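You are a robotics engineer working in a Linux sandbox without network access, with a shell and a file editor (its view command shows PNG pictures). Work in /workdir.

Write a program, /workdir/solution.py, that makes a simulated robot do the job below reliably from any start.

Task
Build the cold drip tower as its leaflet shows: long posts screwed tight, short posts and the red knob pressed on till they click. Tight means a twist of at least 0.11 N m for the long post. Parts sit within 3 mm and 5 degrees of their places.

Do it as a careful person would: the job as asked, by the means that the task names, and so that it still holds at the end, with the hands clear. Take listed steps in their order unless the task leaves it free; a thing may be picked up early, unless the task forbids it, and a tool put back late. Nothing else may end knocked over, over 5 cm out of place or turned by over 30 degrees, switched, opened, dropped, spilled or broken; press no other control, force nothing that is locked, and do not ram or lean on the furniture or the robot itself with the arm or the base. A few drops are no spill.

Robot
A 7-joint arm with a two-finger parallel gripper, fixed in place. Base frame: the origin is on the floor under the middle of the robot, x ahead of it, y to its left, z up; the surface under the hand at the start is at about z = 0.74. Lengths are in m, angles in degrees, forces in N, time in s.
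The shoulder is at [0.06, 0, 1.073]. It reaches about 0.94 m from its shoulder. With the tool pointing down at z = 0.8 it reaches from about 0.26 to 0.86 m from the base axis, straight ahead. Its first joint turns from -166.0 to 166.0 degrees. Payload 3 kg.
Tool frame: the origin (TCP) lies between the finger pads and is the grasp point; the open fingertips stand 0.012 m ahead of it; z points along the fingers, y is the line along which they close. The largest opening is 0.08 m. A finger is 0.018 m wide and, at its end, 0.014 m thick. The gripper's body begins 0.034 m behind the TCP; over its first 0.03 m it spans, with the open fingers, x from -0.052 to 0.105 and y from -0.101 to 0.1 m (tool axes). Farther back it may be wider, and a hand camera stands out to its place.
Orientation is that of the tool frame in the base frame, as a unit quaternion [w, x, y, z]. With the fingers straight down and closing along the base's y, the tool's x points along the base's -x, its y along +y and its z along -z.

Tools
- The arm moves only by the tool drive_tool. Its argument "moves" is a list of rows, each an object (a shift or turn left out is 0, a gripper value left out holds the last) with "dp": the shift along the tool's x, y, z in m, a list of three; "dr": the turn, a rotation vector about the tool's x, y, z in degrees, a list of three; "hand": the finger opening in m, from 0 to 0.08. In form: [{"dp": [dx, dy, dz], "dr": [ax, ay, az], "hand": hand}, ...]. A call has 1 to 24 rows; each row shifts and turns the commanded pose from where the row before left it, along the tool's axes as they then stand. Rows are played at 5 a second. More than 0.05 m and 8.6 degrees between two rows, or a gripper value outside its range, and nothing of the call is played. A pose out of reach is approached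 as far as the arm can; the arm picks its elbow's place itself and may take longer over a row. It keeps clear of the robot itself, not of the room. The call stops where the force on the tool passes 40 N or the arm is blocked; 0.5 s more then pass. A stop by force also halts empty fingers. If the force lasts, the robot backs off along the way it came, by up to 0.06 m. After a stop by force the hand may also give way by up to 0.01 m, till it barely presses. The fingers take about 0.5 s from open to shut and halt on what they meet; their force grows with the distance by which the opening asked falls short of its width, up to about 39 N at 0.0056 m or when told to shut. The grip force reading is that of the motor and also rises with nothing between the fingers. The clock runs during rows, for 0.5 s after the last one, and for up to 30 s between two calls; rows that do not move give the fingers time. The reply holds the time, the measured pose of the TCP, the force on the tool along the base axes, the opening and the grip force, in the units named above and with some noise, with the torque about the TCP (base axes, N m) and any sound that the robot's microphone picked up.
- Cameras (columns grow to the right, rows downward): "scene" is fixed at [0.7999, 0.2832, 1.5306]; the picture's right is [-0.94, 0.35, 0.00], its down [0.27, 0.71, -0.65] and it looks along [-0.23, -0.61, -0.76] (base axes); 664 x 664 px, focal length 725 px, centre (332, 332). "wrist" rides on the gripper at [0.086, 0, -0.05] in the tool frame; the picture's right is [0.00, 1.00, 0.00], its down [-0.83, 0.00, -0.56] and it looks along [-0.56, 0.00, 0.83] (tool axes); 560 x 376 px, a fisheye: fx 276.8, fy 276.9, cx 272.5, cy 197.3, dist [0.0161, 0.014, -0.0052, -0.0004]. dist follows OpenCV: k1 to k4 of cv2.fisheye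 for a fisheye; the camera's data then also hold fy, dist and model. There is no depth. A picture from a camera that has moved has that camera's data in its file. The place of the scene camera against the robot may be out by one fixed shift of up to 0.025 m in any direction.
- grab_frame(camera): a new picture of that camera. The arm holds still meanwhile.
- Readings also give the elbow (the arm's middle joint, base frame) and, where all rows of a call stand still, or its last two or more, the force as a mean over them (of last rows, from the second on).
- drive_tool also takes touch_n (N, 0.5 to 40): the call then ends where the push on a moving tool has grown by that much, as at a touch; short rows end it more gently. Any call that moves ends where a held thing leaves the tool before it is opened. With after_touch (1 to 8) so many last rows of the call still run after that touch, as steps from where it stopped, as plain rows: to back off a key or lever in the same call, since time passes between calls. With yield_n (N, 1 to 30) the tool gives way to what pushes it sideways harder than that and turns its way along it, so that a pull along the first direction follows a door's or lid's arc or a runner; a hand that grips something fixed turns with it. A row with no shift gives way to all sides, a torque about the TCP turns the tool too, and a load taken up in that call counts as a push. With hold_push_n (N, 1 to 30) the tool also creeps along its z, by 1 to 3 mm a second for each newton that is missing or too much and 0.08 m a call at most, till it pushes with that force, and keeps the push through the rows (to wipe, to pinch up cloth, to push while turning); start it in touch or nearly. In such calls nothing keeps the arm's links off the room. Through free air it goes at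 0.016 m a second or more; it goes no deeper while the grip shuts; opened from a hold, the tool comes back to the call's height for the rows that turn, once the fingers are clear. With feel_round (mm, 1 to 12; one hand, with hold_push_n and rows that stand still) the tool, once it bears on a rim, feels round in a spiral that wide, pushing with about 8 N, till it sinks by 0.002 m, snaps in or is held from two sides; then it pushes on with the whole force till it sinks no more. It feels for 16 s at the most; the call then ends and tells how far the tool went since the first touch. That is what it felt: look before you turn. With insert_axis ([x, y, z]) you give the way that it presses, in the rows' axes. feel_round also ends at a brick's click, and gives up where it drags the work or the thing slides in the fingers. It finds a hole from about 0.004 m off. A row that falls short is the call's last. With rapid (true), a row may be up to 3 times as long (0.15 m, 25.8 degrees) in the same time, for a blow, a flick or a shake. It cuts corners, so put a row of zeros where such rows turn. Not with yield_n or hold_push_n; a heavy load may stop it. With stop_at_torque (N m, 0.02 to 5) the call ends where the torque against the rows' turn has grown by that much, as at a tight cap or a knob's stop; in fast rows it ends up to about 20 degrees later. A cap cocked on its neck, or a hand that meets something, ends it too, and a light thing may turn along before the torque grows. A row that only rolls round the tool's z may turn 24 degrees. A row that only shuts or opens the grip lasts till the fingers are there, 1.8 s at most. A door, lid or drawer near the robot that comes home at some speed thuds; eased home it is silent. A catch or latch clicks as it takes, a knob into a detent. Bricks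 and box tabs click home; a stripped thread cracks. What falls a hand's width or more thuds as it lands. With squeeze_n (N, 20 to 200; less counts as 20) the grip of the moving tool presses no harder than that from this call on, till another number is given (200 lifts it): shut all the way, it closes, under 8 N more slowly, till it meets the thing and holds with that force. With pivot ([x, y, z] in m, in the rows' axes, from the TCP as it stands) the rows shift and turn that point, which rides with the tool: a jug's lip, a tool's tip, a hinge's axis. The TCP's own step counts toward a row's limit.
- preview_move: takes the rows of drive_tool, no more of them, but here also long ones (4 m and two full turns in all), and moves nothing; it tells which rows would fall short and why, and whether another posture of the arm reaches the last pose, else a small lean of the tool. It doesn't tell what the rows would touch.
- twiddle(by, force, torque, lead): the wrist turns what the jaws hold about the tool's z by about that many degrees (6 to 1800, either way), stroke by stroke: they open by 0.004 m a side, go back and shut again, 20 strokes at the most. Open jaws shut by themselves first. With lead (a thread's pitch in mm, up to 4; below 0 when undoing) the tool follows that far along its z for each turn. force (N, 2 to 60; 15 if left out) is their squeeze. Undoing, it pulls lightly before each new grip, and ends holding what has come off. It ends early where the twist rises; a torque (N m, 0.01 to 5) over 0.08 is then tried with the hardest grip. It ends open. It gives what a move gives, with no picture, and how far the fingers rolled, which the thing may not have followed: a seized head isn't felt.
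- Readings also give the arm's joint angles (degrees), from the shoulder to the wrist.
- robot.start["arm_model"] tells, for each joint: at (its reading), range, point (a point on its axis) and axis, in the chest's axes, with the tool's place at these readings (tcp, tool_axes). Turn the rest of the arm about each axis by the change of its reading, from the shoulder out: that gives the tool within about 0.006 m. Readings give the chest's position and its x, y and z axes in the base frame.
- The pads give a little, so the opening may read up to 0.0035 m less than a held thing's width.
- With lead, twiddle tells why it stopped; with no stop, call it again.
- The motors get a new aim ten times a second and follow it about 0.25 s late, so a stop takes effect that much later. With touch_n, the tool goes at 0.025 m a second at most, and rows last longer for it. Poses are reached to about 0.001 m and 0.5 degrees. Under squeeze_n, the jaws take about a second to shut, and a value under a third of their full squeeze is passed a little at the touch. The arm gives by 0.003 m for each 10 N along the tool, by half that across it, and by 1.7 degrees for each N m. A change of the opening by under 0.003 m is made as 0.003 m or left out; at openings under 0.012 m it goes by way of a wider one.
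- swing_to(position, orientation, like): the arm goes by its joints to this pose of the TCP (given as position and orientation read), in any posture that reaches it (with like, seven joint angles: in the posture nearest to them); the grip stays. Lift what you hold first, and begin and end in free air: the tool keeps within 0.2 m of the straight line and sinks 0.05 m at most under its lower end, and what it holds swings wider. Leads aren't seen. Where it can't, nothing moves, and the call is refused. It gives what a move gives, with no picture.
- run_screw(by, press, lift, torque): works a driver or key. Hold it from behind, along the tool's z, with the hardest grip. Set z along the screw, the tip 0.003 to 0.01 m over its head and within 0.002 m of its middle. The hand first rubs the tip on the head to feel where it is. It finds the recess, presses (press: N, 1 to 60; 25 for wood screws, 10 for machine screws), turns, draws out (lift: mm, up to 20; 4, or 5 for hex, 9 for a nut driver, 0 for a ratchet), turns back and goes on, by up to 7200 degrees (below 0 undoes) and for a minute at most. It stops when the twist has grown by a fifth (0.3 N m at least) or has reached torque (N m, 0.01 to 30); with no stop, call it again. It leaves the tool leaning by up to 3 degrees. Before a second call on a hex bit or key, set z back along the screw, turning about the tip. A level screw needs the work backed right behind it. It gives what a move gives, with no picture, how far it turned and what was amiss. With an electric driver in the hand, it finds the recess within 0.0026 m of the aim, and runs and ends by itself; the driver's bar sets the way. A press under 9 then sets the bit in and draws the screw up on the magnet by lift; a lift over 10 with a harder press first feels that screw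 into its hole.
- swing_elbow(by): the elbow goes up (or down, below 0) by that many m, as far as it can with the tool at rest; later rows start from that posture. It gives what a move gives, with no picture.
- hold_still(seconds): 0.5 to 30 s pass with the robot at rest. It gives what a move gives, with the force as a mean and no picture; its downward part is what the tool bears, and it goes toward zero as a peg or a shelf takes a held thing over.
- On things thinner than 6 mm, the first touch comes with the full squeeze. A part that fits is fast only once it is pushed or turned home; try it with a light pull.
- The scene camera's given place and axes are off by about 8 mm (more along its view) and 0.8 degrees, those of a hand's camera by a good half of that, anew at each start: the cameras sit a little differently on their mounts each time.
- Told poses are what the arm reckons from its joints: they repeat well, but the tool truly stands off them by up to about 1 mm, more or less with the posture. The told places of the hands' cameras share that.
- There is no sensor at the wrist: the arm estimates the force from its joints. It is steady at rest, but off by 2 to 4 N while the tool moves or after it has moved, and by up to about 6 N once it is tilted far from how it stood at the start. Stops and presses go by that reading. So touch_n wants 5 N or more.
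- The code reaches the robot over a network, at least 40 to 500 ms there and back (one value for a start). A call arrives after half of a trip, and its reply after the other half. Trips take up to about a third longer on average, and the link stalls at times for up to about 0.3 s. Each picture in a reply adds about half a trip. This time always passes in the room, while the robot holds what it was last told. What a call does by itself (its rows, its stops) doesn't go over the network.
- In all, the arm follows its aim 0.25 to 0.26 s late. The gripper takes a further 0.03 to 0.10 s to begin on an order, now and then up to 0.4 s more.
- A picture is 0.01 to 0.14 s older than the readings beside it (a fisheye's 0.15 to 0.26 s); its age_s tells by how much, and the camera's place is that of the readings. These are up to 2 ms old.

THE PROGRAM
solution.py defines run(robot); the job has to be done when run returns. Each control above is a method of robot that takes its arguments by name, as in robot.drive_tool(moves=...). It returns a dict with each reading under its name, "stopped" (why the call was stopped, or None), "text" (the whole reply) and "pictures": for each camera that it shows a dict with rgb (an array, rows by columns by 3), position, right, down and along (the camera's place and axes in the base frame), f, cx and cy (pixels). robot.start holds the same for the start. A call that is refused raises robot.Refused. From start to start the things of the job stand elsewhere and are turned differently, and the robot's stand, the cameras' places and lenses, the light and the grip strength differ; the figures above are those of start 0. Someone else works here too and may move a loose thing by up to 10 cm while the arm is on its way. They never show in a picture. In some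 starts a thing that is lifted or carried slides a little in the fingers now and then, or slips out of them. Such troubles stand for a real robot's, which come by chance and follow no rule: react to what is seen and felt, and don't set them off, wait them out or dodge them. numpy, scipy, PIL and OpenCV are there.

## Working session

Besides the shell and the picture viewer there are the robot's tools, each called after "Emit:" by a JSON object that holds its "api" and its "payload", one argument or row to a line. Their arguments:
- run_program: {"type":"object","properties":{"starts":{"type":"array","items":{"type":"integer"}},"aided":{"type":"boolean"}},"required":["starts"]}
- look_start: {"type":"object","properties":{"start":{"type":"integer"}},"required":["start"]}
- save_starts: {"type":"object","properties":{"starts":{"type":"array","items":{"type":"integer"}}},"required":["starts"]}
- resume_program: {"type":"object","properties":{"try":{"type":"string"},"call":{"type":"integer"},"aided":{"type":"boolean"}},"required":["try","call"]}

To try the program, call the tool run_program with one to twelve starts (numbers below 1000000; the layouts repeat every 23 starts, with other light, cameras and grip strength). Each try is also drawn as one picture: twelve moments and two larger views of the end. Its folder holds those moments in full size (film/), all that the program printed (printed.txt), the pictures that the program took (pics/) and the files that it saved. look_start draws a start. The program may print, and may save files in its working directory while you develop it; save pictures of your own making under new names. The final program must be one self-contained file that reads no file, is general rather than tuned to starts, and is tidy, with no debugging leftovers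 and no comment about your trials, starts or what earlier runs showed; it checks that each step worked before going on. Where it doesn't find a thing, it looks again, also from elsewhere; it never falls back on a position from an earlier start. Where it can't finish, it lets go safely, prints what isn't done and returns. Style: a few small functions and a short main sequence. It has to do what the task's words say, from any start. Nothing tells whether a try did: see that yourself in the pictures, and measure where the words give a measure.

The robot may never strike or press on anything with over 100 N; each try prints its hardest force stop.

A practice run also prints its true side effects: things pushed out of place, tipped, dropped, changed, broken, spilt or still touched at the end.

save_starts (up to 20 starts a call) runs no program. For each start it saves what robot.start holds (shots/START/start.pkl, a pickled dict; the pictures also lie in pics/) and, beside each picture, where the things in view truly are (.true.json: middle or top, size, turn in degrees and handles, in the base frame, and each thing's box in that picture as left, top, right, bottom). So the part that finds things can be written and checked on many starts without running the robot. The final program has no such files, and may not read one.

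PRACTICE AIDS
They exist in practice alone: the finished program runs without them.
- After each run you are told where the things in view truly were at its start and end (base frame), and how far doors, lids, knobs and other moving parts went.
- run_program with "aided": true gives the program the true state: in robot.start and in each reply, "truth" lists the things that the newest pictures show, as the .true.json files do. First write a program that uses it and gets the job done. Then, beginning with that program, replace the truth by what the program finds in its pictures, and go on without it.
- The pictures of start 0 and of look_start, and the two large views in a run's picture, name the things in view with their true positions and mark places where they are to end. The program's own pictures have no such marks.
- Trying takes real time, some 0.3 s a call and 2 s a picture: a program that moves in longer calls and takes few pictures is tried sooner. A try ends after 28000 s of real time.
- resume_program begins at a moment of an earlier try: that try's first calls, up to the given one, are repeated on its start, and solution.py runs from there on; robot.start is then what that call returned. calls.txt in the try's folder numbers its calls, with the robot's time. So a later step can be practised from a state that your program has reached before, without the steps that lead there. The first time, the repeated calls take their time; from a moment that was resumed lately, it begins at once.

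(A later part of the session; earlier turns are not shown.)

```bash
cd /workdir && cat src/c_find.py src/d_arm.py
```

```text
# ---------------------------------------------------------------- finding the parts

# Colours against the table's, as logarithms: the ranges of red over green, blue over green, and green.
WALNUT = (0.10, 0.28), (-0.24, -0.06), (-0.85, -0.05)
BEECH = (0.15, 0.26), (-0.38, -0.24), (-0.60, 0.05)
PALE = (0.14, 0.25), (-0.36, -0.23), (-0.15, 0.40)
BRASS = (0.10, 0.25), (-0.75, -0.24), (-0.70, 0.30)
AMBER = (0.22, 0.45), (-0.45, -0.22), (-0.75, -0.30)
GREEN = (-0.50, -0.14), (-0.30, -0.08), (-0.45, 0.20)
BLUE = (-0.35, -0.12), (0.13, 0.38), (-0.60, 0.00)
RED = (0.55, 1.30), (-0.15, 0.15), (-1.20, -0.20)
BLACK = (-0.05, 0.05), (-0.04, 0.07), (-1.50, -0.60)
WHITE = (-0.03, 0.04), (-0.04, 0.06), (0.22, 0.80)
STEEL = (-0.03, 0.03), (0.0, 0.07), (-0.70, 0.80)
GREY = (-0.03, 0.04), (-0.04, 0.04), (-0.35, 0.30)
TAPE = (0.10, 0.24), (-0.90, -0.40), (-0.05, 0.45)
CLEAR = (-0.10, -0.045), (-0.05, 0.0), (-0.15, 0.25)

# How each kind shows: how many there are, the colour, the heights and radii between which it lies, a clear rim.
Look = namedtuple("Look", "count colour heights inner outer rim")
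LOOKS = {
    "base": Look(1, WALNUT, [15], 42, 62, Ring(33, 36)),
    "large shelf": Look(1, WALNUT, [8], 26, 62, Ring(23, 8)),
    "small shelf": Look(1, WALNUT, [8], 24, 42, Ring(21, 8)),
    "long post": Look(4, BEECH, [15, 56, 95], 0, 8, None),
    "short post": Look(4, BLACK, [8, 36, 56], 0, 5, None),
    "rod": Look(1, BRASS, [42, 56, 68], 0, 2, None),
    "knob": Look(1, RED, [8], 0, 8, None),
    "amber glass": Look(1, AMBER, [36], 0, 22, Ring(27, 56)),
    "blue glass": Look(1, BLUE, [36], 0, 24, Ring(29, 56)),
    "collar": Look(1, GREEN, [15], 6, 20, Ring(23, 15)),
    "lid": Look(1, PALE, [15], 8, 26, Ring(29, 15)),
    "coaster": Look(1, PALE, [8], 0, 25, Ring(27, 8)),
    "filter": Look(1, WHITE, [4], 8, 16, Ring(18, 4)),
    "spreader": Look(1, STEEL, [15], 0, 24, Ring(26.5, 15)),
    "carafe": Look(1, CLEAR, [36], 0, 22, Ring(20, 60)),
    "stand": Look(0, STEEL, [4], 12, 18, None),
}
ROD_FOOT = 6.0
# The kinds that can topple, and how far they then lean.
TOPPLED = {"long post": [90], "short post": [90], "rod": [90], "knob": [90], "amber glass": [76, 90],
           "blue glass": [61, 90], "carafe": [90], "filter": [111]}


def likeness(tones, colour):
    """How well the tones agree with a colour, from 0 to 1."""
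    red, green, blue = np.moveaxis(tones, -1, 0)
    off = sum(((value - np.clip(value, *span)) / width) ** 2 for value, span, width
              in zip((red - green, blue - green, green), colour, (0.03, 0.03, 0.1)))
    return 1 / (1 + off * off)


class Overhead:
    """The pictures, laid out on level planes over a square round the centre."""
    STEP = 2.5
    X, Y = np.meshgrid(*[np.arange(-28, 29) * STEP] * 2)

    def __init__(self, views, centre, reach):
        span = np.arange(-reach, reach + 1, self.STEP)
        self.grid = np.dstack(np.meshgrid(span + centre[0], span + centre[1], centre[2])).astype(np.float32)
        self.views, self.layers = views, {}

    def mean(self, height, measure):
        """The mean over the views of a measure of their tones on the plane at that height."""
        if height not in self.layers:
            self.layers[height] = [self.lay_out(view, self.grid + np.float32(UP * height)) for view in self.views]
        total, weights = 0, 0.15
        for layer in self.layers[height]:
            tones, weight = layer[..., :3].astype(np.float32), layer[..., 3:].astype(np.float32)
            total, weights = total + np.atleast_3d(measure(tones)) * weight, weights + weight
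        return total / weights

    @staticmethod
    def lay_out(view, points):
        uv = view.project(points)
        weight = sample(view.open_area, uv) * np.minimum(1, (330 / length(points - view.eye)) ** 4)
        return np.dstack([sample(view.tone, uv), weight]).astype(np.float16)

    @staticmethod
    def peaks(score):
        tops = score * (score >= cv2.dilate(score, np.ones((13, 13))))
        return np.unravel_index(np.argsort(-tops, axis=None)[:30], score.shape)

    def standing(self, kind):
        """Upright things of that kind at the places that look most like it, the best first."""
        look, x, y = LOOKS[kind], self.X, self.Y
        r = np.hypot(x, y) + 1e-6
        disc = (r >= look.inner) & (r <= look.outer + 1)
        colour = np.mean([self.mean(z, lambda tones: likeness(tones, look.colour)) for z in look.heights], 0)
        around = abs(r - look.outer - 9) < 3
        score = cv2.filter2D(colour, -1, disc / disc.sum() - (0 if look.rim else around / around.sum()))
        if look.rim:
            ring = np.exp(-((r - look.rim.r) / 2) ** 2)
            flow = self.mean(look.rim.z, lambda tones: edge_flow(tones, 0.012))
            score *= sum(cv2.filter2D(flow[..., i], -1, ring * k / r ** 2 / ring.sum())
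                         for i, k in enumerate((x * x - y * y, 2 * x * y))) + 0.05
        return [Thing(kind, p + UP * ROD_FOOT * (kind == "rod")) for p in self.grid[self.peaks(score)]]

    def lying(self, kind, lean):
        """The same for toppled things, each either way round."""
        shape = Thing(kind, np.zeros(3), turn([0, lean, 0]))
        shape = shape.at(-shape.middle)
        height = -shape.bottom
        colour = self.mean(height, lambda tones: likeness(tones, LOOKS[kind].colour))
        scores = []
        for yaw in range(0, 180, 6):
            gaps = shape.distance(np.dstack([self.X, self.Y, 0 * self.X]) @ turn(UP * yaw))
            inside, around = gaps < 0, abs(gaps - 7) < 3
            scores.append(cv2.filter2D(colour, -1, inside / inside.sum() - 0.5 * around / around.sum()))
        best = self.peaks(np.max(scores, 0))
        return [shape.nudged(np.r_[p + UP * height, 0, 0, yaw + flip])
                for p, yaw in zip(self.grid[best], 6 * np.argmax(scores, 0)[best]) for flip in (0, 180)]


def colour_match(thing, views, others):
    """How well the pictures show the thing's colour where it should be, from 0 to 1."""
    look = LOOKS[thing.kind]
    steps = np.arange(40)
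    r = np.sqrt(np.linspace(look.inner ** 2, look.outer ** 2, 40))
    heights = np.minimum(np.resize(look.heights, 40), thing.height - 1)
    points, values = thing.world(np.c_[r * np.cos(2.4 * steps), r * np.sin(2.4 * steps), heights]), [[0]]
    for view in views:
        values.append(likeness(sample(view.tone, view.project(points)), look.colour)[view.sees(points, others)])
    return float(np.concatenate(values).mean())


def examine(guess, views, others, reach=4, swing=45, trust=0.0):
    """Fits a thing that rests near the guess. The score weighs its edges and, the less the trust, its colour."""
    views = [view for view in views if view.sees(guess.middle[None], []).any()] or views
    views = sorted(views, key=lambda view: length(view.eye - guess.middle))[:5]
    others = neighbours(guess, others)
    turns = lattice(0 if guess.round and not guess.fallen else swing, 130 / max(guess.radius, guess.height / 2), 1)
    guesses = [guess.spun(angle) for angle in turns]
    fit = refine(slide(guesses, views[:3], others, lattice(reach, 1.2, *LEVEL)), views, others)
    return weigh_colour(fit, views, others, trust)


def weigh_colour(fit, views, others, trust=0.0):
    return fit._replace(score=fit.score * min(1, trust + 1.5 * colour_match(fit.thing, views, others)))


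def recognise(part, view, others, reach=8):
    """Fits a part that should be where it was last known to be."""
    return examine(part, [view], [other for other in others if other is not part], reach, 0.75 * reach, 0.5)


def search(kind, overhead, others, count):
    """The best fit for a part that may have fallen: it may stand, lie, or lean on something."""
    fits = []
    for guesses in [overhead.standing(kind)] + [overhead.lying(kind, lean) for lean in TOPPLED.get(kind, [])]:
        for guess in [g for g in guesses if all(other.distance(g.middle) > 1 for other in others)][:count]:
            slender = guess.height > 8 * guess.radius
            fits.append(examine(guess, overhead.views, others, *((16, 8 if slender else 90) if guess.fallen else ())))
    fits = sorted(fits, key=lambda fit: -fit.score)[:3]
    return max((settle(fit, overhead.views, others) for fit in fits), key=lambda fit: fit.score, default=NOTHING)


def settle(fit, views, others):
    """Lets the fit rise and lean, if that suits the pictures clearly better."""
    others = neighbours(fit.thing, others)
    free = weigh_colour(refine(fit.thing, views, others, (9,) * 6, (9, 9, 7, 7, 5, 4, 3, 2, 1.5)), views, others)
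    return free if len(views) > 1 and free.score > fit.score + 0.08 else fit


def overlap(a, b):
    return length(a.pos[:2] - b.pos[:2]) < a.solids[0].hx + b.solids[0].hx - 3


def find(kinds, overhead, known):
    """The best fits for the kinds listed (a kind may come more than once) that keep clear of the known things."""
    fits, found, wanted = [], [], list(kinds)
    for kind in dict.fromkeys(kinds):
        guesses = [g for g in overhead.standing(kind) if not any(overlap(g, k) for k in known)]
        fits += [examine(guess, overhead.views, known) for guess in guesses[:LOOKS[kind].count + 4]]
    find.fits = fits  #DEV
    for fit in sorted(fits, key=lambda f: -f.score):
        taken = known + [f.thing for f in found]
        if fit.thing.kind in wanted and not any(overlap(fit.thing, other) for other in taken):
            wanted.remove(fit.thing.kind)
            found.append(fit)
    return found


def find_leaflet(points):
    """The leaning leaflet and its prop, as a fan of sheets, from the spots printed on its front."""
    lean, best = 30.0, np.zeros(len(points), bool)
    for yaw in azimuth(np.median(points, 0)) + np.arange(-70, 70.0):
        depth = points @ turn(UP * yaw) @ turn([0, lean, 0])[:, 0]
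        on = abs(depth - np.median(depth)) < 4
        if on.sum() > best.sum():
            best, facing = on, turn(UP * yaw)
    if best.sum() < 30:
        raise Trouble("the leaflet is not to be seen")
    x, y, z = (points[best] @ facing).T
    left, right = np.percentile(y, [0.4, 99.6])
    ridge = facing @ [np.median(x + (TABLE + 265 - z) * np.tan(np.radians(lean))), (left + right) / 2, TABLE + 265]
    half = 218 + max(0, 390 - right + left) / 2
    return [Thing("leaflet", ridge, facing @ turn([0, angle, 0]), [box(2, half, -306, 0)]) for angle in (lean, 15, 0)]


class Patches:
    """Marked patches of the table, taken as solid up to a height."""

    def __init__(self, overhead, marked, height):
        marked = cv2.morphologyEx(marked.astype(np.uint8), cv2.MORPH_OPEN, np.ones((5, 5)))
        self.gaps = cv2.distanceTransform(1 - marked, cv2.DIST_L2, 5) * overhead.STEP
        self.corner, self.top = overhead.grid[0, 0, :2], TABLE + height

    def distance(self, points):
        gaps = sample(self.gaps, (points[..., :2] - self.corner) / Overhead.STEP)
        return np.maximum(gaps, points[..., 2] - self.top)


def find_clutter(overhead, things):
    """Apart from the known things: where the table is not seen to be bare, and where something tall stands on it."""
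    def bare(tones):
        return likeness(tones, GREY) * np.exp(-cv2.blur(length(edge_flow(tones, 0.02)), (7, 7)) / 0.25)

    gaps = np.min([thing.distance(overhead.grid + UP * 20) for thing in things], 0)
    low, high, seen, tape = (overhead.mean(z, measure)[..., 0] for z, measure in (
        (4, bare), (56, bare), (56, np.ones_like), (4, lambda tones: cv2.blur(likeness(tones, TAPE), (15, 15)))))
    return (Patches(overhead, (gaps > 30) & (low < 0.25), 20),
            Patches(overhead, (gaps > 55) & (seen > 0.4) & (tape < 0.1) & (np.maximum(high, low) < 0.15 * seen), 65))


# ---------------------------------------------------------------- the arm

Pose = namedtuple("Pose", "pos rot")
DOWN = np.diag([-1.0, 1.0, -1.0])
STRETCH, CEILING = 715.5, 1125.0
CAMERA, CAMERA_AXIS = np.array([86.0, 0.0, -50.0]), np.array([-0.56, 0.0, 0.83])


def frame(yaw, tilt=0.0):
    """Tool axes: pointing down, turned by yaw, then tilted so that the camera's side rises."""
    return turn(UP * yaw) @ DOWN @ turn([0, tilt, 0])


def raised(pose, by):
    return Pose(pose.pos + UP * by, pose.rot)


def tilt_of(pose):
    return float(np.degrees(np.arccos(np.clip(-pose.rot[2, 2], -1, 1))))


def to_coordinates(pose):
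    """A pose as azimuth, reach, height, roll and two leans. Straight lines in these suit the arm's joints."""
    angle = azimuth(pose.pos)
    roll, *leans = Rotation.from_matrix(turn(UP * -angle) @ pose.rot @ DOWN).as_euler("zyx", degrees=True)
    return np.r_[angle, length(pose.pos[:2] - SHOULDER[:2]), pose.pos[2], (roll + 135) % 360 - 135, leans]


def from_coordinates(c):
    return Pose(polar(*c[:3]), turn(UP * c[0]) @ Rotation.from_euler("zyx", c[3:], degrees=True).as_matrix() @ DOWN)


def way_between(a, b, step):
    """Poses that lead from a to b, at most a step and 7.5 degrees apart."""
    p, q = to_coordinates(a), to_coordinates(b)
    d = q - p
    shift = length([np.radians(d[0]) * max(p[1], q[1]), d[1], d[2]])
    spin = np.hypot(abs(d[0] + d[3]) + abs(d[0]) / 2, 1.3 * length(d[4:]))
    count = int(max(shift / step, spin / 7.5)) + 1
    return [from_coordinates(p + d * (i + 1) / count) for i in range(count)]


class Arm:
    """The robot, with its latest readings."""

    def __init__(self, robot):
        self.robot, self.camera_errors, self.clicked = robot, [], False
        self.note(robot.start)

    def note(self, reply):
        w, x, y, z = reply["orientation"]
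        self.pose = Pose(np.array(reply["position"]) * 1000, Rotation.from_quat([x, y, z, w]).as_matrix())
        self.width, self.reply = reply["grip_width"] * 1000, reply
        self.clicked |= any(sound in str(reply.get("heard")) for sound in ("snap", "click"))

    def call(self, control, **arguments):
        try:
            self.note(getattr(self.robot, control)(**arguments))
        except self.robot.Refused as refusal:
            raise Trouble(f"the robot refused a move ({refusal})") from refusal
        log_call(self, control, arguments)  #DEV

    def follow(self, way, **options):
        """Drives through the poses; tells whether it came to their end."""
        for first in range(0, len(way), 24):
            poses = [self.pose] + way[first:first + 24]
            rows = [{"dp": (a.rot.T @ (b.pos - a.pos) / 1000).round(6).tolist(),
                     "dr": turn_between(a.rot, b.rot).round(3).tolist()} for a, b in zip(poses, poses[1:])]
            self.call("drive_tool", moves=rows, **options)
            if self.reply["stopped"] or length(self.pose.pos - poses[-1].pos) > 8:
                return False
        return True

    def move(self, *poses, step=35.0, still=0):
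        """Drives through free air by way of the poses."""
        way = [pose for a, b in zip((self.pose,) + poses, poses) for pose in way_between(a, b, step)]
        came = self.follow(way + way[-1:] * still)
        if not came and not self.reply["stopped"] and length(self.pose.pos - way[-1].pos) < 30:
            came = self.follow(way_between(self.pose, way[-1], 10))
        if not came:
            raise Trouble(f"the arm did not get through ({self.reply['stopped'] or 'out of reach'})")

    def feel_to(self, pose, force=6.0):
        """Goes slowly toward the pose, and stops at a touch."""
        self.follow(way_between(self.pose, pose, max(2.0, length(pose.pos - self.pose.pos) / 23)), touch_n=force)

    def jaws(self, opening):
        self.call("drive_tool", moves=[{"hand": float(np.clip(opening, 0, 80)) / 1000}, {}], squeeze_n=60)

    def look(self):
        view = View(self.robot.grab_frame(camera="wrist")["pictures"]["wrist"], *self.pose, self.width)
        for error in self.camera_errors:
            view.correct(error)
        log_view(view)  #DEV
        return view


# ---------------------------------------------------------------- keeping clear

def hand_points(opening):
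    solids = hand_shape(opening)
    return np.vstack([skin(solids[:2] + FITTINGS, 17), skin(solids[2:], 9)])


def wrist_place(pose):
    flange = pose.pos - 210 * pose.rot[:, 2]
    outward = np.cross(pose.rot[:, 2], np.cross(flange - SHOULDER, pose.rot[:, 2]))
    return flange - 88 * outward / length(outward)


def stretch(pose):
    return length(wrist_place(pose) - SHOULDER)


def strain(pose):
    """Above 0 near the end of the arm's reach or of its wrist's roll, above 1 beyond it."""
    return max(0, stretch(pose) - STRETCH + 8, abs(to_coordinates(pose)[3] - 45) - 151) / 8


def reachable(pose):
    return strain(pose) < 1 and stretch(pose) > 230 and pose.pos[2] < CEILING


def clearance(poses, points, obstacles):
    """For each pose, the least gap between the obstacles and the points (in the tool's axes) or the forearm."""
    hands = np.array([points @ pose.rot.T + pose.pos for pose in poses])
    wrists = np.array([wrist_place(pose) for pose in poses])[:, None]
    forearms = wrists + np.linspace(0, 0.5, 7)[:, None] * (SHOULDER + UP * 100 - wrists)
    gaps = np.full(len(poses), 99.0)
    for obstacle in obstacles:
        gaps = np.minimum(gaps, obstacle.distance(forearms).min(1) - 75)
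        near = obstacle.distance(hands[:, ::12]).min(1) < 90
        if near.any():
            gaps[near] = np.minimum(gaps[near], obstacle.distance(hands[near]).min(1))
    return gaps


def best_pose(poses, points, obstacles, least, roll=45.0):
    """Of the poses that the hand can come down to, the one with most room, least lean and a roll near the given one."""
    poses = [p for p in poses if reachable(p) and reachable(raised(p, 60))
             and (points @ p.rot[2]).min() + p.pos[2] > TABLE - 2]
    if not poses:
        return None
    gaps = np.min([clearance([raised(p, by) for p in poses], points, obstacles) for by in (0, 30, 70, 130)], 0)
    c = np.array([to_coordinates(p) for p in poses])
    merit = np.minimum(gaps, 16) - 0.012 * abs(c[:, 3] - roll) - 0.15 * length(c[:, 4:]) - 100 * (gaps < least)
    merit += 0.05 * c[:, 4] - [6 * strain(p) for p in poses]
    best_pose.gap = gaps[merit.argmax()]  #DEV
    return poses[merit.argmax()] if gaps.max() >= least else None


def within_reach(pose):
    """The pose, drawn toward the robot as far as it takes."""
    c = to_coordinates(pose)
    c[2] = min(c[2], CEILING)
    while stretch(from_coordinates(c)) > STRETCH:
        c[1] -= 4
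    return from_coordinates(c)


def route(start, goal, points, obstacles, floor):
    """A way from start to goal that keeps above the floor and rises over what stands between them."""
    across = [start] + way_between(start, goal, 25)
    heights = np.r_[start.pos[2], [min(start.pos[2], goal.pos[2])] * (len(across) - 2), goal.pos[2]].clip(floor)

    def lifted(i):
        return within_reach(raised(across[i], heights[i] - across[i].pos[2]))

    tight = np.arange(1, len(across) - 1)
    while len(tight) and heights.max() < CEILING:
        tight = tight[clearance([lifted(i) for i in tight], points, obstacles) < 22]
        heights[tight] += 15
    heights = maximum_filter1d(heights, 3)
    heights = np.minimum(np.maximum.accumulate(heights), np.maximum.accumulate(heights[::-1])[::-1])
    return [lifted(i) for i in range(len(across))] + [goal]
```

```bash
cd /workdir && cat src/e_job.py
```

```text
# ---------------------------------------------------------------- the work place

# Survey poses: azimuth from the middle of the work, reach, height, roll and tilt.
SURVEY = [(-33, 490, 1000, 0, 15), (0, 520, 1000, 0, 15), (30, 530, 1000, 0, 15), (15, 620, 980, 90, 0),
          (30, 700, 1000, 180, 34), (10, 680, 980, 180, 34), (-10, 680, 980, 180, 34), (-30, 700, 1000, 180, 34),
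          (-14, 580, 980, 90, 0)]
SURE = 0.2
ORIGIN = Pose(np.zeros(3), np.eye(3))


class Bench:
    """What stands where, and what the hand holds."""

    def __init__(self, robot):
        self.arm = Arm(robot)
        self.loose, self.tower, self.fixed, self.done = [], [], [], []
        self.held = self.grip = self.cover = self.middle = None
        _S["bench"] = self  #DEV

    def others(self, part=None):
        return [t for t in self.loose + self.tower if t is not part and t is not self.held]

    def movable(self):
        return [t for t in self.loose if t.kind not in ("rod", "stand")]

    def obstacles(self, part=None):
        return self.others(part) + self.fixed

    def carried(self):
        """Where the held part is."""
        return self.grip.moved_with(ORIGIN, self.arm.pose)

    def tool_for(self, place):
        """The tool pose that brings the held part to the place."""
        rot = place.rot @ self.grip.rot.T
        return Pose(place.pos - rot @ self.grip.pos, rot)

    def travel(self, goal):
        points, floor = hand_points(self.arm.width), TABLE + 160
        if self.held:
            points, floor = np.vstack([points, self.grip.points]), TABLE
        self.arm.move(*route(self.arm.pose, goal, points, self.obstacles(), floor), still=3)
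        if abs(self.arm.reply["joint angles"][2]) > 25:
            self.arm.call("swing_elbow", by=0.3)
            self.arm.move(goal, still=2)


def sweep(bench, aside=0):
    """Pictures of the whole table."""
    views = []
    for angle, r, z, roll, tilt in SURVEY:
        angle += bench.middle + aside
        pose = Pose(polar(angle, r, z), frame(angle + roll, tilt))
        while clearance([pose], hand_points(80), bench.obstacles())[0] < 20:
            pose = within_reach(raised(pose, 20))
        bench.travel(pose)
        views.append(bench.arm.look())
    return views


def look_around(bench, spot, distance, rolls):
    """Pictures of a spot from several sides."""
    views = []
    for roll in rolls:
        axes = [frame(azimuth(spot) + roll + more, tilt) for more in (-30, -15, 0, 15, 30) for tilt in (0, 17, 34, 50)]
        poses = [Pose(spot - rot @ (CAMERA + distance * CAMERA_AXIS), rot) for rot in axes]
        pose = best_pose(poses, hand_points(bench.arm.width), bench.obstacles(), 15, roll)
        if pose:
            bench.travel(pose)
            views.append(bench.arm.look())
    return views or [bench.arm.look()]


def correct_camera(arm, views, error):
    arm.camera_errors.append(error)
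    for view in views:
        view.correct(error)


def find_parts(bench, views):
    """All the parts, and the pictures laid out over the table. Looks again from elsewhere if some are missing."""
    kinds = [kind for kind, look in LOOKS.items() for _ in range(look.count)]
    for aside in (-12, 12, None):
        overhead = Overhead(views, polar(bench.middle, 600, TABLE), 620)
        fits = find(kinds, overhead, [])
        log("found", [(f.thing.kind, round(f.score, 2)) for f in fits[-4:]])  #DEV
        missing = Counter(kinds) - Counter(fit.thing.kind for fit in fits if fit.score > 0.6 * SURE)
        if not missing:
            return [fit.thing for fit in fits], overhead
        if aside:
            views += sweep(bench, aside)
    raise Trouble(f"not to be seen: {', '.join(missing)}")


def survey(bench):
    """Looks over the table, learns how the camera sits, and finds the parts and what is in the way."""
    scene = bench.arm.robot.start["pictures"]["scene"]
    eye, along = np.array(scene["position"]) * 1000, np.array(scene["along"])
    bench.middle = azimuth(eye + along * (TABLE - eye[2]) / along[2])
    views = sweep(bench)
    pairs = match_features(views)
    correct_camera(bench.arm, views, error_from_features(views, pairs))
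    points, miss, sound = intersect(views, pairs, np.zeros(6))
    bench.fixed = find_leaflet(points[sound & (abs(miss) < 0.6) & (points[:, 2] > TABLE + 15)])
    parts, overhead = find_parts(bench, views)
    base, rod = first_of("base", parts), first_of("rod", parts)
    parts.append(examine(Thing("stand", rod.pos - UP * ROD_FOOT), views, parts, 2).thing)
    bench.tower, bench.loose = [base], [part for part in parts if part is not base]
    bench.cover, clutter = find_clutter(overhead, parts + bench.fixed)
    bench.fixed.append(clutter)
    views += look_around(bench, base.middle, 170, (150, 45, -60))
    for reach in (4, 3, 2, 1.5, 1.5):
        correct_camera(bench.arm, views, error_from_edges(views, parts, reach))
    log("camera", np.sum(bench.arm.camera_errors[1:], 0))  #DEV


def first_of(kind, things):
    return next(thing for thing in things if thing.kind == kind)


def notice_moves(bench, view):
    """Follows loose parts that are no longer where they were, as far as the picture shows them."""
    for part in bench.movable():
        others = bench.others(part)
        if length(part.middle - view.eye) > 330 or not view.sees(part.points + UP, others).all():
            continue
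        if recognise(part, view, others, 4).score < SURE / 2:
            for fit in find([part.kind], Overhead([view], np.r_[part.pos[:2], TABLE], 140), others):
                log("  NOTICED", part.kind, fit.score, fit.thing.pos - part.pos)  #DEV
                if fit.score > 1.5 * SURE:
                    part.take_place(fit.thing)


def find_again(bench, part):
    """Looks for a part that has gone: near its last place, then all over the table, on the boards too."""
    bench.arm.jaws(80)
    others, spot = bench.others(part), np.r_[part.pos[:2], TABLE]
    for aside in (None, 0, 14):
        views = look_around(bench, spot, 280, (0, 90, 170)) if aside is None else sweep(bench, aside)
        fits = [search(part.kind, Overhead(views, spot, 220 if aside is None else 600), others, 6),
                settle(examine(part, views, others), views, others)]
        if fits[0].score < 2.5 * SURE:
            fits += [search(part.kind, Overhead(views, board.world(UP * board.solids[0].z1), board.radius), others, 2)
                     for board in others if not board.round and board.kind != "stand"]
        fit = max(fits, key=lambda f: f.score)
        log("  AGAIN", part.kind, [round(f.score, 2) for f in fits], fit.thing and (fit.thing.middle, round(fit.thing.lean)))  #DEV
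        if fit.score > SURE / 4 and (fit.score < 2.5 * SURE or fit.thing.lean > 2):
            views = look_around(bench, fit.thing.middle, 170, (170, 70, -40))
            turned = fit.thing, fit.thing.spun(180)
            fit = max((settle(examine(t, views, others, 14, 20), views, others) for t in turned), key=lambda f: f.score)
            log("  CLOSER", fit.score, fit.thing.middle, round(fit.thing.lean))  #DEV
        if fit.score > 1.25 * SURE:
            return part.take_place(fit.thing)
    raise Trouble(f"the {part.kind} is not to be seen")


# ---------------------------------------------------------------- taking and putting down

# Where each kind is held: the height of the grasp point above its foot, and its width there.
GRIPS = {
    "coaster": (15.8, 54), "carafe": (42, 54), "collar": (18, 46), "long post": (97, 22),
    "large shelf": (14.5, 43.6), "amber glass": (48, 54.2), "filter": (45, 7.8), "spreader": (19.5, 54.2),
    "short post": (58, 15.2), "small shelf": (14.5, 24.8), "blue glass": (48, 58), "rod": (66, 7.2),
    "lid": (19.5, 57.8), "knob": (15, 21),
}
LOWER_GRIPS = {"long post": [45, 14], "short post": [16], "rod": [20]}
TILTS = (0, 10, 20, 30, 40, 48, 54)


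def fingertip_drop(tilt):
    return abs(frame(0, tilt)[2]) @ [9, 0, 12]


def grasp_poses(part, tilts):
    """Tool poses that hold a standing part. A shelf is held between its hole and an edge."""
    height, width = GRIPS[part.kind]
    if part.round:
        spots = [(np.zeros(3), azimuth(part.pos) + roll) for roll in (*range(-105, 196, 15), 188, 201)]
    else:
        out = [0, part.solids[0].hx - width / 2, 0]
        spots = [(turn(UP * side) @ out, heading(part.rot[:, 0]) + side + flip)
                 for side in (0, 90, 180, 270) for flip in (0, 180)]
    return [Pose(part.world(spot + UP * max(height, 2 + fingertip_drop(tilt))), frame(yaw, tilt))
            for (spot, yaw), tilt in product(spots, tilts)]


def lying_grasps(part, skews):
    """Tool poses that hold a toppled part. Gripped askew, it turns into line as the fingers shut."""
    fingers, yaw = skin(hand_shape(opening_for(part))[2:], 30), heading(part.rot[:, 2])
    spots = part.world(np.outer([5 + 0.75 * GRIPS[part.kind][0]] + LOWER_GRIPS.get(part.kind, []), UP))
    poses, floor = [], max(TABLE, part.bottom) + 0.3
    for spot, flip, tilt, roll, skew in product(spots, (0, 180), (-16, 0, 16, 30, 46, 54), (0, -12, 12, -30, 30), skews):
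        sideways = turn(turn(UP * (yaw + skew))[:, 0] * roll)
        rot = sideways @ frame(yaw + skew + flip, tilt)
        lift = max(3, (floor - spot[2] - (fingers @ rot[2]).min()) / sideways[2, 2])
        if lift < fingertip_drop(tilt) - 2.5:
            poses.append(Pose(spot + lift * sideways[:, 2], rot))
    return poses


def lined_up(part, pose):
    """Where the part is once the fingers have shut on it in that pose."""
    if not part.fallen:
        return part.at(part.pos)
    skew = (heading(pose.rot[:, 1]) - heading(part.rot[:, 2])) % 180 - 90
    return part.moved_with(pose, Pose(pose.pos, turn(UP * skew) @ pose.rot))


def lean_left(grip):
    """How far a part in that grip still leans when the hand has turned as far as the table lets it."""
    tilt, height = heading([-grip.rot[2, 2], grip.rot[0, 2]]), grip.local(ORIGIN.pos)[2]
    return np.clip(tilt, -20 - 0.42 * height, min(76, 48 + 0.6 * height)) - tilt


def can_stand(grip):
    return abs(lean_left(grip)) < min(30, 60 * grip.radius / grip.height)


def opening_for(part, skew=0.0):
    return min(80, GRIPS[part.kind][1] + (14 + 0.6 * skew if part.fallen else 22))


def choose_grasp(part, obstacles, least=3):
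    """The best pose to take the part in: with the hand upright if there is room for that."""
    points = hand_points(opening_for(part))
    if not part.fallen:
        return (best_pose(grasp_poses(part, TILTS[:1]), points, obstacles, max(least, 5))
                or best_pose(grasp_poses(part, TILTS), points, obstacles, least))
    pose = best_pose([p for p in lying_grasps(part, [0]) if can_stand(part.moved_with(p, ORIGIN))], points, obstacles, least)
    for skew in (0, 15, 30, 42):
        poses = [] if pose else lying_grasps(part, {-skew, skew})
        poses = [p for p in poses if all(o.distance(lined_up(part, p).points).min() > -3 for o in obstacles)]
        pose = pose or best_pose(poses, hand_points(opening_for(part, skew)), obstacles, least)
    return pose


def make_room(bench, part):
    """Moves aside loose parts until the hand can get at this one; gives the pose to take it in."""
    movable = [t for t in bench.movable() if t is not part]
    for _ in range(5):
        pose = choose_grasp(part, bench.obstacles(part))
        if pose:
            return pose
        pose = choose_grasp(part, [t for t in bench.obstacles(part) if t not in movable], -2)
        way = [raised(pose, by) for by in (0, 30, 70)] if pose else []
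        blockers = [t for t in movable if way and clearance(way, hand_points(opening_for(part)), [t]).min() < 3]
        if pose and not blockers:
            return pose
        blocker = next((t for t in blockers if choose_grasp(t, bench.obstacles(t))), None)
        if blocker is None:
            break
        log("ROOM for", part.kind)  #DEV
        take(bench, blocker)
        set_down(bench, part)
    raise Trouble(f"the hand cannot get at the {part.kind}")


def hover_over(bench, part):
    """Brings the open hand over the part, wherever that now is; gives the pose to take it in."""
    for _ in range(4):
        pose = make_room(bench, part)
        log("take", part.kind, to_coordinates(pose), best_pose.gap)  #DEV
        bench.travel(raised(pose, 60))
        bench.arm.jaws(opening_for(part, length(turn_between(part.rot, lined_up(part, pose).rot))))
        view = bench.arm.look()
        fit, before = recognise(part, view, bench.others()), part.at(part.pos)
        log("  seen", fit.score, fit.thing.pos - part.pos)  #DEV
        notice_moves(bench, view)
        if fit.score > SURE:
            hand = view.hand.at(*pose).moved_with(before, fit.thing)
            part.take_place(fit.thing)
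            if clearance([hand], hand_points(opening_for(part)), bench.obstacles(part))[0] > 0:
                return Pose(hand.pos, hand.rot)
        elif length(part.pos - before.pos) < 1:
            find_again(bench, part)
    raise Trouble(f"the {part.kind} does not stay where it was seen")


def take(bench, part):
    """Grips the part, measures how it sits between the fingers, and lifts it."""
    arm, pose = bench.arm, hover_over(bench, part)
    arm.move(raised(pose, max(25, part.points[:, 2].max() + 18 - pose.pos[2])), step=20)
    arm.follow(way_between(arm.pose, pose, 5.0) + [pose] * 2, touch_n=7)
    fit = recognise(part, arm.look(), bench.others(), 3)
    log("  at", arm.pose.pos - pose.pos, fit.score, (fit.thing.pos - part.pos) @ pose.rot)  #DEV
    if length(arm.pose.pos - pose.pos) > 4 or fit.score < SURE / 2:
        raise Trouble(f"the {part.kind} did not come between the fingers")
    arm.jaws(0)
    if not by_its_body(part, arm):
        raise Trouble(f"the fingers did not shut on the {part.kind}")
    fit = refine(lined_up(part, pose), [arm.look()], [], (1.5, 1.5, 0.05, 0.01, 0.01, 3), (7, 5, 4, 3, 2, 2))
    log("  shut", fit.score, (fit.thing.middle - part.middle) @ pose.rot)  #DEV
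    bench.held, bench.grip = part, fit.thing.moved_with(arm.pose, ORIGIN)
    arm.move(raised(arm.pose, 45), step=15)
    if not by_its_body(part, arm):
        measure_grip(bench, arm.look())


def holds(bench):
    return bench.held and bench.arm.width > 3


def by_its_body(part, arm):
    """Whether the fingers span the part where they should; a post that slips may be caught by its pin."""
    return -5.5 < arm.width - GRIPS[part.kind][1] < 3


def check_grip(bench):
    if not holds(bench):
        raise Trouble(f"the {bench.held.kind} has slipped from the fingers")


def measure_grip(bench, view):
    """Finds in the picture how the held part now sits between the fingers: it may have slid down, or swung."""
    check_grip(bench)
    held, tool = bench.carried(), bench.arm.pose
    drops = np.outer(np.arange(GRIPS[held.kind][0] - 14 - held.height, 4, 0.5), UP)
    swung = [held.moved_with(tool, Pose(tool.pos, tool.rot @ turn([0, a, 0]))) for a in range(-24, 25, 2)]
    guesses = held, slide([held], [view], [], drops), slide(swung, [view], [], lattice(14, 1.0, *tool.rot.T[::2]))
    fits = [refine(guess, [view], [], (0.15, 0.15, 3, 0.01, 0.01, 1), (4, 3, 2, 2)) for guess in guesses]
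    best = np.argmax([fit.score - doubt for fit, doubt in zip(fits, (0, 0.01, 0.18))])
    log("  SLID" if best else "  grip", *[f.score for f in fits], fits[best].thing.middle - held.middle)  #DEV
    bench.grip = fits[best].thing.moved_with(tool, ORIGIN)


def bring(bench, places, above, carrier=None):
    """Carries the held part to above the first of the places that suits the hand; gives that place, turned to suit."""
    for place in places:
        turned = [place.spun(angle) for angle in range(0, 360, 15 if place.round else 90)]
        pose = best_pose([bench.tool_for(p) for p in turned], hand_points(bench.arm.width + 10), bench.obstacles(carrier), 0)
        if pose:
            log("bring", to_coordinates(pose), best_pose.gap)  #DEV
            bench.travel(raised(pose, above))
            return bench.grip.moved_with(ORIGIN, pose)
    raise Trouble(f"the hand cannot bring the {bench.held.kind} to its place")


def draw_back(arm, kind):
    """Opens the fingers a little and draws the hand up."""
    arm.jaws(13 if kind == "filter" else GRIPS[kind][1] + 12)
    arm.move(within_reach(raised(arm.pose, 24)), step=8)
    arm.move(within_reach(raised(arm.pose, 36)), step=20, still=3)


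def let_go(bench):
    part, bench.held = bench.held, None
    part.take_place(bench.carried())
    draw_back(bench.arm, part.kind)


def free_spots(bench, part, shunned):
    """Bare places on the table, the best first: clear of the tower, of the shunned part, and of the arm's way to far parts."""
    def lane(thing, r):
        return length(spots - np.linspace(thing.pos, polar(azimuth(thing.pos), r, TABLE), 6)[:, None]).min(0)

    spots = np.array([polar(bench.middle + a, r, TABLE + 10) for a in range(-54, 55, 2) for r in range(400, 760, 15)])
    far = [t for t in bench.others(part) if t is shunned or length(t.pos[:2] - SHOULDER[:2]) > 800]
    room = np.min([bench.cover.distance(spots) + 20, lane(bench.tower[0], 900) - 130]
                  + [lane(t, min(650, length(t.pos[:2] - SHOULDER[:2]))) - 80 for t in far]
                  + [t.distance(spots) for t in bench.obstacles(part)], 0) - part.radius - 40 * part.fallen
    merit = np.minimum(room, 60) - 0.04 * length(spots - part.pos)
    log("  spot room", room[merit.argmax()])  #DEV
    return spots[np.argsort(-merit)[:200:10]] - UP * 10


def resting_places(bench, shunned):
    """Places to leave the held part: standing, leaning so that it drops on its foot, or else lying as it did."""
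    part, grip = bench.held, bench.grip
    shape = part.at(np.zeros(3), turn(lean_left(grip) * grip.rot[1]) if can_stand(grip) else part.rot)
    return [shape.at(spot - np.r_[shape.middle[:2], shape.bottom]) for spot in free_spots(bench, part, shunned)]


def set_down(bench, shunned=None):
    """Puts the held part on a free spot of the table, or the rod in its stand."""
    arm, part = bench.arm, bench.held
    stand = first_of("stand", bench.loose) if part.kind == "rod" and can_stand(bench.grip) else None
    places, above = ([Thing("rod", stand.pos + UP * ROD_FOOT)], 30) if stand else (resting_places(bench, shunned), 12)
    place = bring(bench, places, above + 13, stand)
    measure_grip(bench, arm.look())
    arm.move(raised(bench.tool_for(place), above), step=5)
    arm.feel_to(raised(bench.tool_for(place), -8))
    log("  down", bench.carried().pos - place.pos)  #DEV
    let_go(bench)
    if 1 < place.lean < 45:
        place = Thing(part.kind, np.r_[place.pos[:2], TABLE])
    fit = recognise(place, arm.look(), bench.others(part))
    log("  set", fit.score, fit.thing.pos - place.pos)  #DEV
    part.take_place(fit.thing)
    if fit.score < SURE:
        find_again(bench, part)
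```

```bash
cd /workdir && cat src/f_build.py; cat dev/build.py; cat dev/l.sh; cat dev/m21.py
```

```text
# ---------------------------------------------------------------- the tower

# The leaflet's steps: the part, what it goes on, where on that, and how far it goes in.
Step = namedtuple("Step", "kind carrier offset depth")
STEPS = [
    Step("coaster", "base", (0, 0, 22), 14),
    Step("carafe", "base", (0, 0, 30), 6),
    Step("collar", "carafe", (0, 0, 54), 6),
    *[Step("long post", "base", (x, y, 22), 11) for x, y in LONG_AT],
    Step("large shelf", "base", (0, 0, 127), 14),
    Step("amber glass", "large shelf", (0, 0, -10), 20),
    Step("filter", "amber glass", (0, 0, 4), 52),
    Step("spreader", "amber glass", (0, 0, 50), 6),
    *[Step("short post", "large shelf", (x, y, 10), 11) for x, y in SHORT_AT],
    Step("small shelf", "large shelf", (0, 0, 74), 14),
    Step("blue glass", "small shelf", (0, 0, -6), 16),
    Step("rod", "blue glass", (0, 0, 3), 53),
    Step("lid", "blue glass", (0, 0, 50), 24),
    Step("knob", "rod", (0, 0, 63), 8),
]
# How far above its place a part may still be once it is in: a thread or a snap holds it up, or the ring stops the fingers.
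SLACK = {"coaster": 13.8, "long post": 6.5, "short post": 5, "knob": 4.5}


def place_of(step, tower):
    return Thing(step.kind, first_of(step.carrier, tower).world(step.offset), tower[0].rot)


def follow_tower(bench, view):
    """Brings the tower's place up to date from its topmost board; tells whether the picture shows it there."""
    board = [part for part in bench.tower if not part.round][-1]
    others = bench.others(board) + ([bench.carried()] if bench.held else [])
    fit = refine(board, [view], neighbours(board, others), (2, 2, 0.01, 0.01, 0.01, 1), (4, 3, 2, 2))
    wide = examine(board, [view], others, 9, 9, 0.5)
    fit = wide if wide.score > fit.score + 0.05 else fit
    log("  tower", fit.score, fit.thing.pos[:2] - board.pos[:2], turn_between(board.rot, fit.thing.rot)[2])  #DEV
    if fit.score > 1.5 * SURE:
        shift_tower(bench, board.at(board.pos), fit.thing)
    return fit.score > 1.5 * SURE


def shift_tower(bench, old, new):
    for part in bench.tower:
        part.take_place(part.moved_with(old, new))


def find_tower(bench):
    """Looks for the tower from several sides."""
    base = bench.tower[0]
    views = look_around(bench, (base.pos + bench.tower[-1].pos) / 2, 270, (-45, 45, 135))
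    overhead = Overhead(views, base.pos, 200)
    fit = max((examine(guess, views, bench.others(base), 9) for guess in [base] + overhead.standing("base")[:3]),
              key=lambda f: f.score)
    log("  TOWER AGAIN", fit.score, fit.thing.pos - base.pos)  #DEV
    if fit.score < SURE:
        raise Trouble("the base is not to be seen")
    spin = (turn_between(base.rot, fit.thing.rot)[2] + 45) % 90 - 45
    shift_tower(bench, base.at(base.pos), Pose(fit.thing.pos, base.rot @ turn(UP * spin)))


def fetch(bench, kind):
    """Takes a part of that kind with the hand upright; what can only be had aslant is first moved to a free spot."""
    def awkwardness(part):
        pose = choose_grasp(part, bench.obstacles(part))
        return tilt_of(pose) - min(20, *clearance([pose], hand_points(40), bench.obstacles(part))) if pose else 99

    part = min((part for part in bench.loose if part.kind == kind), key=awkwardness)
    for _ in range(4):
        take(bench, part)
        if bench.grip.lean > 177 and by_its_body(part, bench.arm):
            return part
        set_down(bench)
    raise Trouble(f"the {kind} cannot be taken upright")


def aim(bench, step):
    """Holds the part over its place and measures both in one picture; gives the place."""
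    carrier = first_of(step.carrier, bench.tower)
    place = bring(bench, [place_of(step, bench.tower)], step.depth + 20, carrier)
    view, before = bench.arm.look(), carrier.at(carrier.pos)
    measure_grip(bench, view)
    if bench.grip.lean < (177 if step.kind in FASTEN else 168) or not by_its_body(bench.held, bench.arm):
        raise Trouble(f"the {step.kind} hangs badly in the fingers")
    if not follow_tower(bench, view):
        raise Trouble("the tower is not where it was")
    if carrier.round:
        others = bench.others(carrier) + [bench.carried()]
        fit = refine(carrier, [view], others, (0.3, 0.3, 0.01, 0.01, 0.01, 0.01), (3, 2, 2))
        log("  carrier", fit.score, fit.thing.pos[:2] - carrier.pos[:2])  #DEV
        carrier.take_place(fit.thing)
    return place.moved_with(before, carrier)


def insert(bench, step, place):
    """Lowers the held part into its place; if it stops short, pushes a little harder and then feels round."""
    def seated():
        log("  down", bench.carried().pos - place.pos)  #DEV
        return arm.clicked or bench.carried().pos[2] - place.pos[2] < SLACK.get(step.kind, 3.3)

    arm, arm.clicked = bench.arm, False
    arm.move(raised(bench.tool_for(place), step.depth + 8), step=4)
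    for force in (6, 8):
        arm.feel_to(Pose(arm.pose.pos + place.pos - bench.carried().pos - UP * 8, arm.pose.rot), force)
        check_grip(bench)
        if seated():
            return
    log("  FELT")  #DEV
    arm.follow([arm.pose] * 5, hold_push_n=8, feel_round=3)
    check_grip(bench)
    if not seated():
        raise Trouble(f"the {step.kind} does not go into its place")


def screw_tight(arm, place):
    """Turns a long post till it holds against the twist asked; tells whether it did."""
    for _ in range(4):
        arm.call("twiddle", by=1440, force=15, torque=0.16, lead=1.0)
        log("  rolled", arm.reply.get("fingers rolled"))  #DEV
        if "torque asked" in (arm.reply["stopped"] or ""):
            return True
    return False


def press_home(arm, place):
    """Presses a part on by its sides and, failing that, with the fingertips on its top; tells whether it clicked."""
    if not arm.clicked:
        arm.feel_to(raised(arm.pose, -24), 28)
    if not arm.clicked:
        top = place.solids[0].z1 if place.kind == "short post" else place.height
        arm.jaws(GRIPS[place.kind][1] + 10)
        arm.move(Pose(place.pos + UP * (top + 19), arm.pose.rot), step=6, still=2)
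        arm.jaws(9)
        arm.feel_to(raised(arm.pose, -28), 35)
        log("  TOP PRESS")  #DEV
        arm.move(raised(arm.pose, 6))
    return arm.clicked


FASTEN = {"long post": screw_tight, "short post": press_home, "knob": press_home}


def sits(bench, step, part, views):
    """Whether the pictures show the part in its place."""
    place, carrier = place_of(step, bench.tower), first_of(step.carrier, bench.tower)
    others = [other for other in bench.others(part) if other is not carrier]
    fit = refine(place, views, others, (1, 1, 0.3, 0.5, 0.5, 1), (4, 3, 2, 2))
    log("  placed", fit.score, fit.thing.middle - place.middle, fit.thing.lean)  #DEV
    part.take_place(place)
    return fit.score > SURE and length(fit.thing.middle - place.middle) < 3 and fit.thing.lean < 5


def confirm(bench, step, part):
    """Checks that the part sits in its place: in one picture, or in doubt from all round."""
    view = bench.arm.look()
    follow_tower(bench, view)
    if not sits(bench, step, part, [view]):
        log("  DOUBT")  #DEV
        bench.arm.jaws(80)
        return sits(bench, step, part, look_around(bench, part.middle, 150, (-60, 45, 150)))
    return True


def recover(bench):
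    """After a mishap: stands a part that is still held on the table, or finds the one that fell."""
    arm, part = bench.arm, bench.held
    if holds(bench):
        arm.move(within_reach(raised(arm.pose, 70)), step=10)
        set_down(bench)
        find_tower(bench)
    elif part:
        let_go(bench)
        find_again(bench, part)
    else:
        arm.jaws(max(30, arm.width + 8))
        arm.move(within_reach(raised(arm.pose, 70)), step=15)


def clear_way(bench):
    """Moves aside the parts that would be hard to get at by their turn, unless the next few steps make that easier."""
    tower = list(bench.tower)
    for step in STEPS[len(tower) - 1:]:
        tower.append(place_of(step, tower))
    order = [part.kind for part in tower]

    def grasp_after(part, count):
        waiting = [t for t in bench.loose if t is not part and t.kind not in order[:count]]
        return choose_grasp(part, tower[:count] + waiting + bench.fixed, 8)

    for part in sorted(bench.movable(), key=lambda t: -t.height):
        its_turn = order.index(part.kind) + LOOKS[part.kind].count - 1
        late = grasp_after(part, its_turn)
        if late and tilt_of(late) < 25:
            continue
        now = choose_grasp(part, bench.obstacles(part), 8)
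        if late and (not now or tilt_of(now) > tilt_of(late) - 15):
            continue
        if now or not grasp_after(part, min(its_turn, len(bench.tower) + 4)):
            log("CLEAR", part.kind)  #DEV
            take(bench, part)
            set_down(bench)


def mount(bench, step):
    """One step of the leaflet. A part counts to the tower as soon as it is in, so that nothing fast is pulled at."""
    part = fetch(bench, step.kind)
    place = aim(bench, step)
    insert(bench, step, place)
    bench.loose.remove(part)
    bench.tower.append(part)
    part.take_place(place)
    bench.held = None
    fast = step.kind in FASTEN and FASTEN[step.kind](bench.arm, place)
    draw_back(bench.arm, step.kind)
    if not confirm(bench, step, part) and not fast:
        bench.loose.append(bench.tower.pop())
        find_again(bench, part)
        raise Trouble(f"the {step.kind} did not stay in its place")
    if fast or step.kind not in FASTEN:
        bench.done.append(step)


def attempt(bench, action, *arguments):
    """Does the action and tells whether it worked; after a mishap it frees the hand again."""
    try:
        action(bench, *arguments)
        return True
    except Trouble as trouble:
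        log("  TROUBLE", trouble)  #DEV
        print(f"A mishap: {trouble}.")
    if action is not recover and not any(attempt(bench, recover) for _ in range(3)):
        raise Trouble("the hand does not come free")
    return False


def build(bench):
    """Goes through the leaflet; a step that goes wrong is begun afresh."""
    tries = Counter()
    while len(bench.tower) <= len(STEPS):
        step = STEPS[len(bench.tower) - 1]
        save_state(bench, step.kind)  #DEV
        tries[step] += 1
        if tries[step] > 7:
            raise Trouble(f"the {step.kind} could not be put in")
        if tries[step] == 1 and len(bench.tower) in (1, 4, 8, 12) and not attempt(bench, clear_way):
            attempt(bench, clear_way)
        attempt(bench, mount, step)


def stand_back(bench):
    """Lowers what is still held till it bears, lets go, and takes the hand away from the work."""
    arm = bench.arm
    with suppress(Trouble):
        if holds(bench):
            arm.feel_to(Pose(np.r_[arm.pose.pos[:2], TABLE], arm.pose.rot))
            let_go(bench)
        bench.travel(Pose(polar(bench.middle, 370, 1080), frame(bench.middle)))


def run(robot):
    bench = Bench(robot)
    if STATE: globals()["survey"] = lambda b: (load_state(b, STATE), b.done.extend(STEPS[:len(b.tower) - 1]))  #DEV
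    try:
        survey(bench)
        build(bench)
    except Trouble as trouble:
        print(f"Stopped, as {trouble}.")
    save_state(bench, "end")  #DEV
    stand_back(bench)
    left = [step.kind for step in STEPS if step not in bench.done]
    print(f"Not done: {', '.join(left)}." if left else "The tower is built.")
"""build.py final | build.py main.py [state file]"""
import sys, glob, base64, zlib
src=''.join(open(f).read() for f in sorted(glob.glob('/workdir/src/[a-y]_*.py')))
if sys.argv[1]=='final':
    src=''.join(l for l in src.splitlines(True) if '#DEV' not in l)
else:
    src+=open('/workdir/dev/log.py').read()
    src+='STATE = %r\n'%(base64.b64encode(zlib.compress(open(sys.argv[2],'rb').read())) if len(sys.argv)>2 else None)
    if sys.argv[1]!='dev': src+=open(sys.argv[1]).read()
compile(src,'solution.py','exec'); open('/workdir/solution.py','w').write(src); print(src.count('\n'),'lines')
#!/bin/bash
# l.sh run [from-pattern]: compact log
f=$(ls -d /workdir/runs/*$1 | tail -1)/log.txt
sed -n "/${2:-.}/,\$p" $f | sed -E "s/stopped in row [0-9]+: the force on the tool changed.*/TOUCH/; s/; the commanded pose.*//; s/stopped in row [0-9]+: //; s/ +/ /g; s/'//g; s/\[ /[/g; s/drive \{moves: 2\}.* w /jaws /; s/drive \{moves: [0-9]+, /{/; s/ t[0-9]+ / /; s/-0\. /0 /g" | grep -v "touch_n: 8}.*[0-9] *$" | grep -v swing | tr '\n' '|' | sed 's/|== /\n== /g; s/| */| /g'; echo
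def run(robot):
    bench = Bench(robot); arm = bench.arm
    survey(bench)
    rng = np.random.default_rng(int(abs(bench.tower[0].pos[0]) // 5))
    def drop(bench, kind):
        part = fetch(bench, kind)
        spot = free_spots(bench, part, None)[int(rng.integers(6))]
        lean = 0 if kind == 'rod' else 25 if 'post' in kind else 55
        rot = frame(azimuth(spot) + rng.uniform(20, 190), lean)
        low = (bench.grip.points @ rot[2]).min()
        bench.travel(Pose(spot + UP * (rng.uniform(20, 50) - low), rot))
        arm.jaws(80); arm.move(raised(arm.pose, 60)); log('DROPPED', kind)
        part.take_place(bench.carried()); bench.held = None
        find_again(bench, part)
        save_state(bench, kind)
        for _ in range(3):
            if part.lean > 3:
                log('RIGHT', kind, 'heading', (heading(part.rot[:, 2]) - azimuth(part.pos)) % 360)
                take(bench, part); set_down(bench)
        log('RESULT', kind, part.lean)
    for kind in rng.permutation(['long post', 'short post', 'rod', 'knob', 'blue glass', 'amber glass', 'carafe', 'filter']):
        try:
            attempt(bench, drop, str(kind))
        except Trouble as t:
            log('FATAL', t); bench.held = None; arm.jaws(80)
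```

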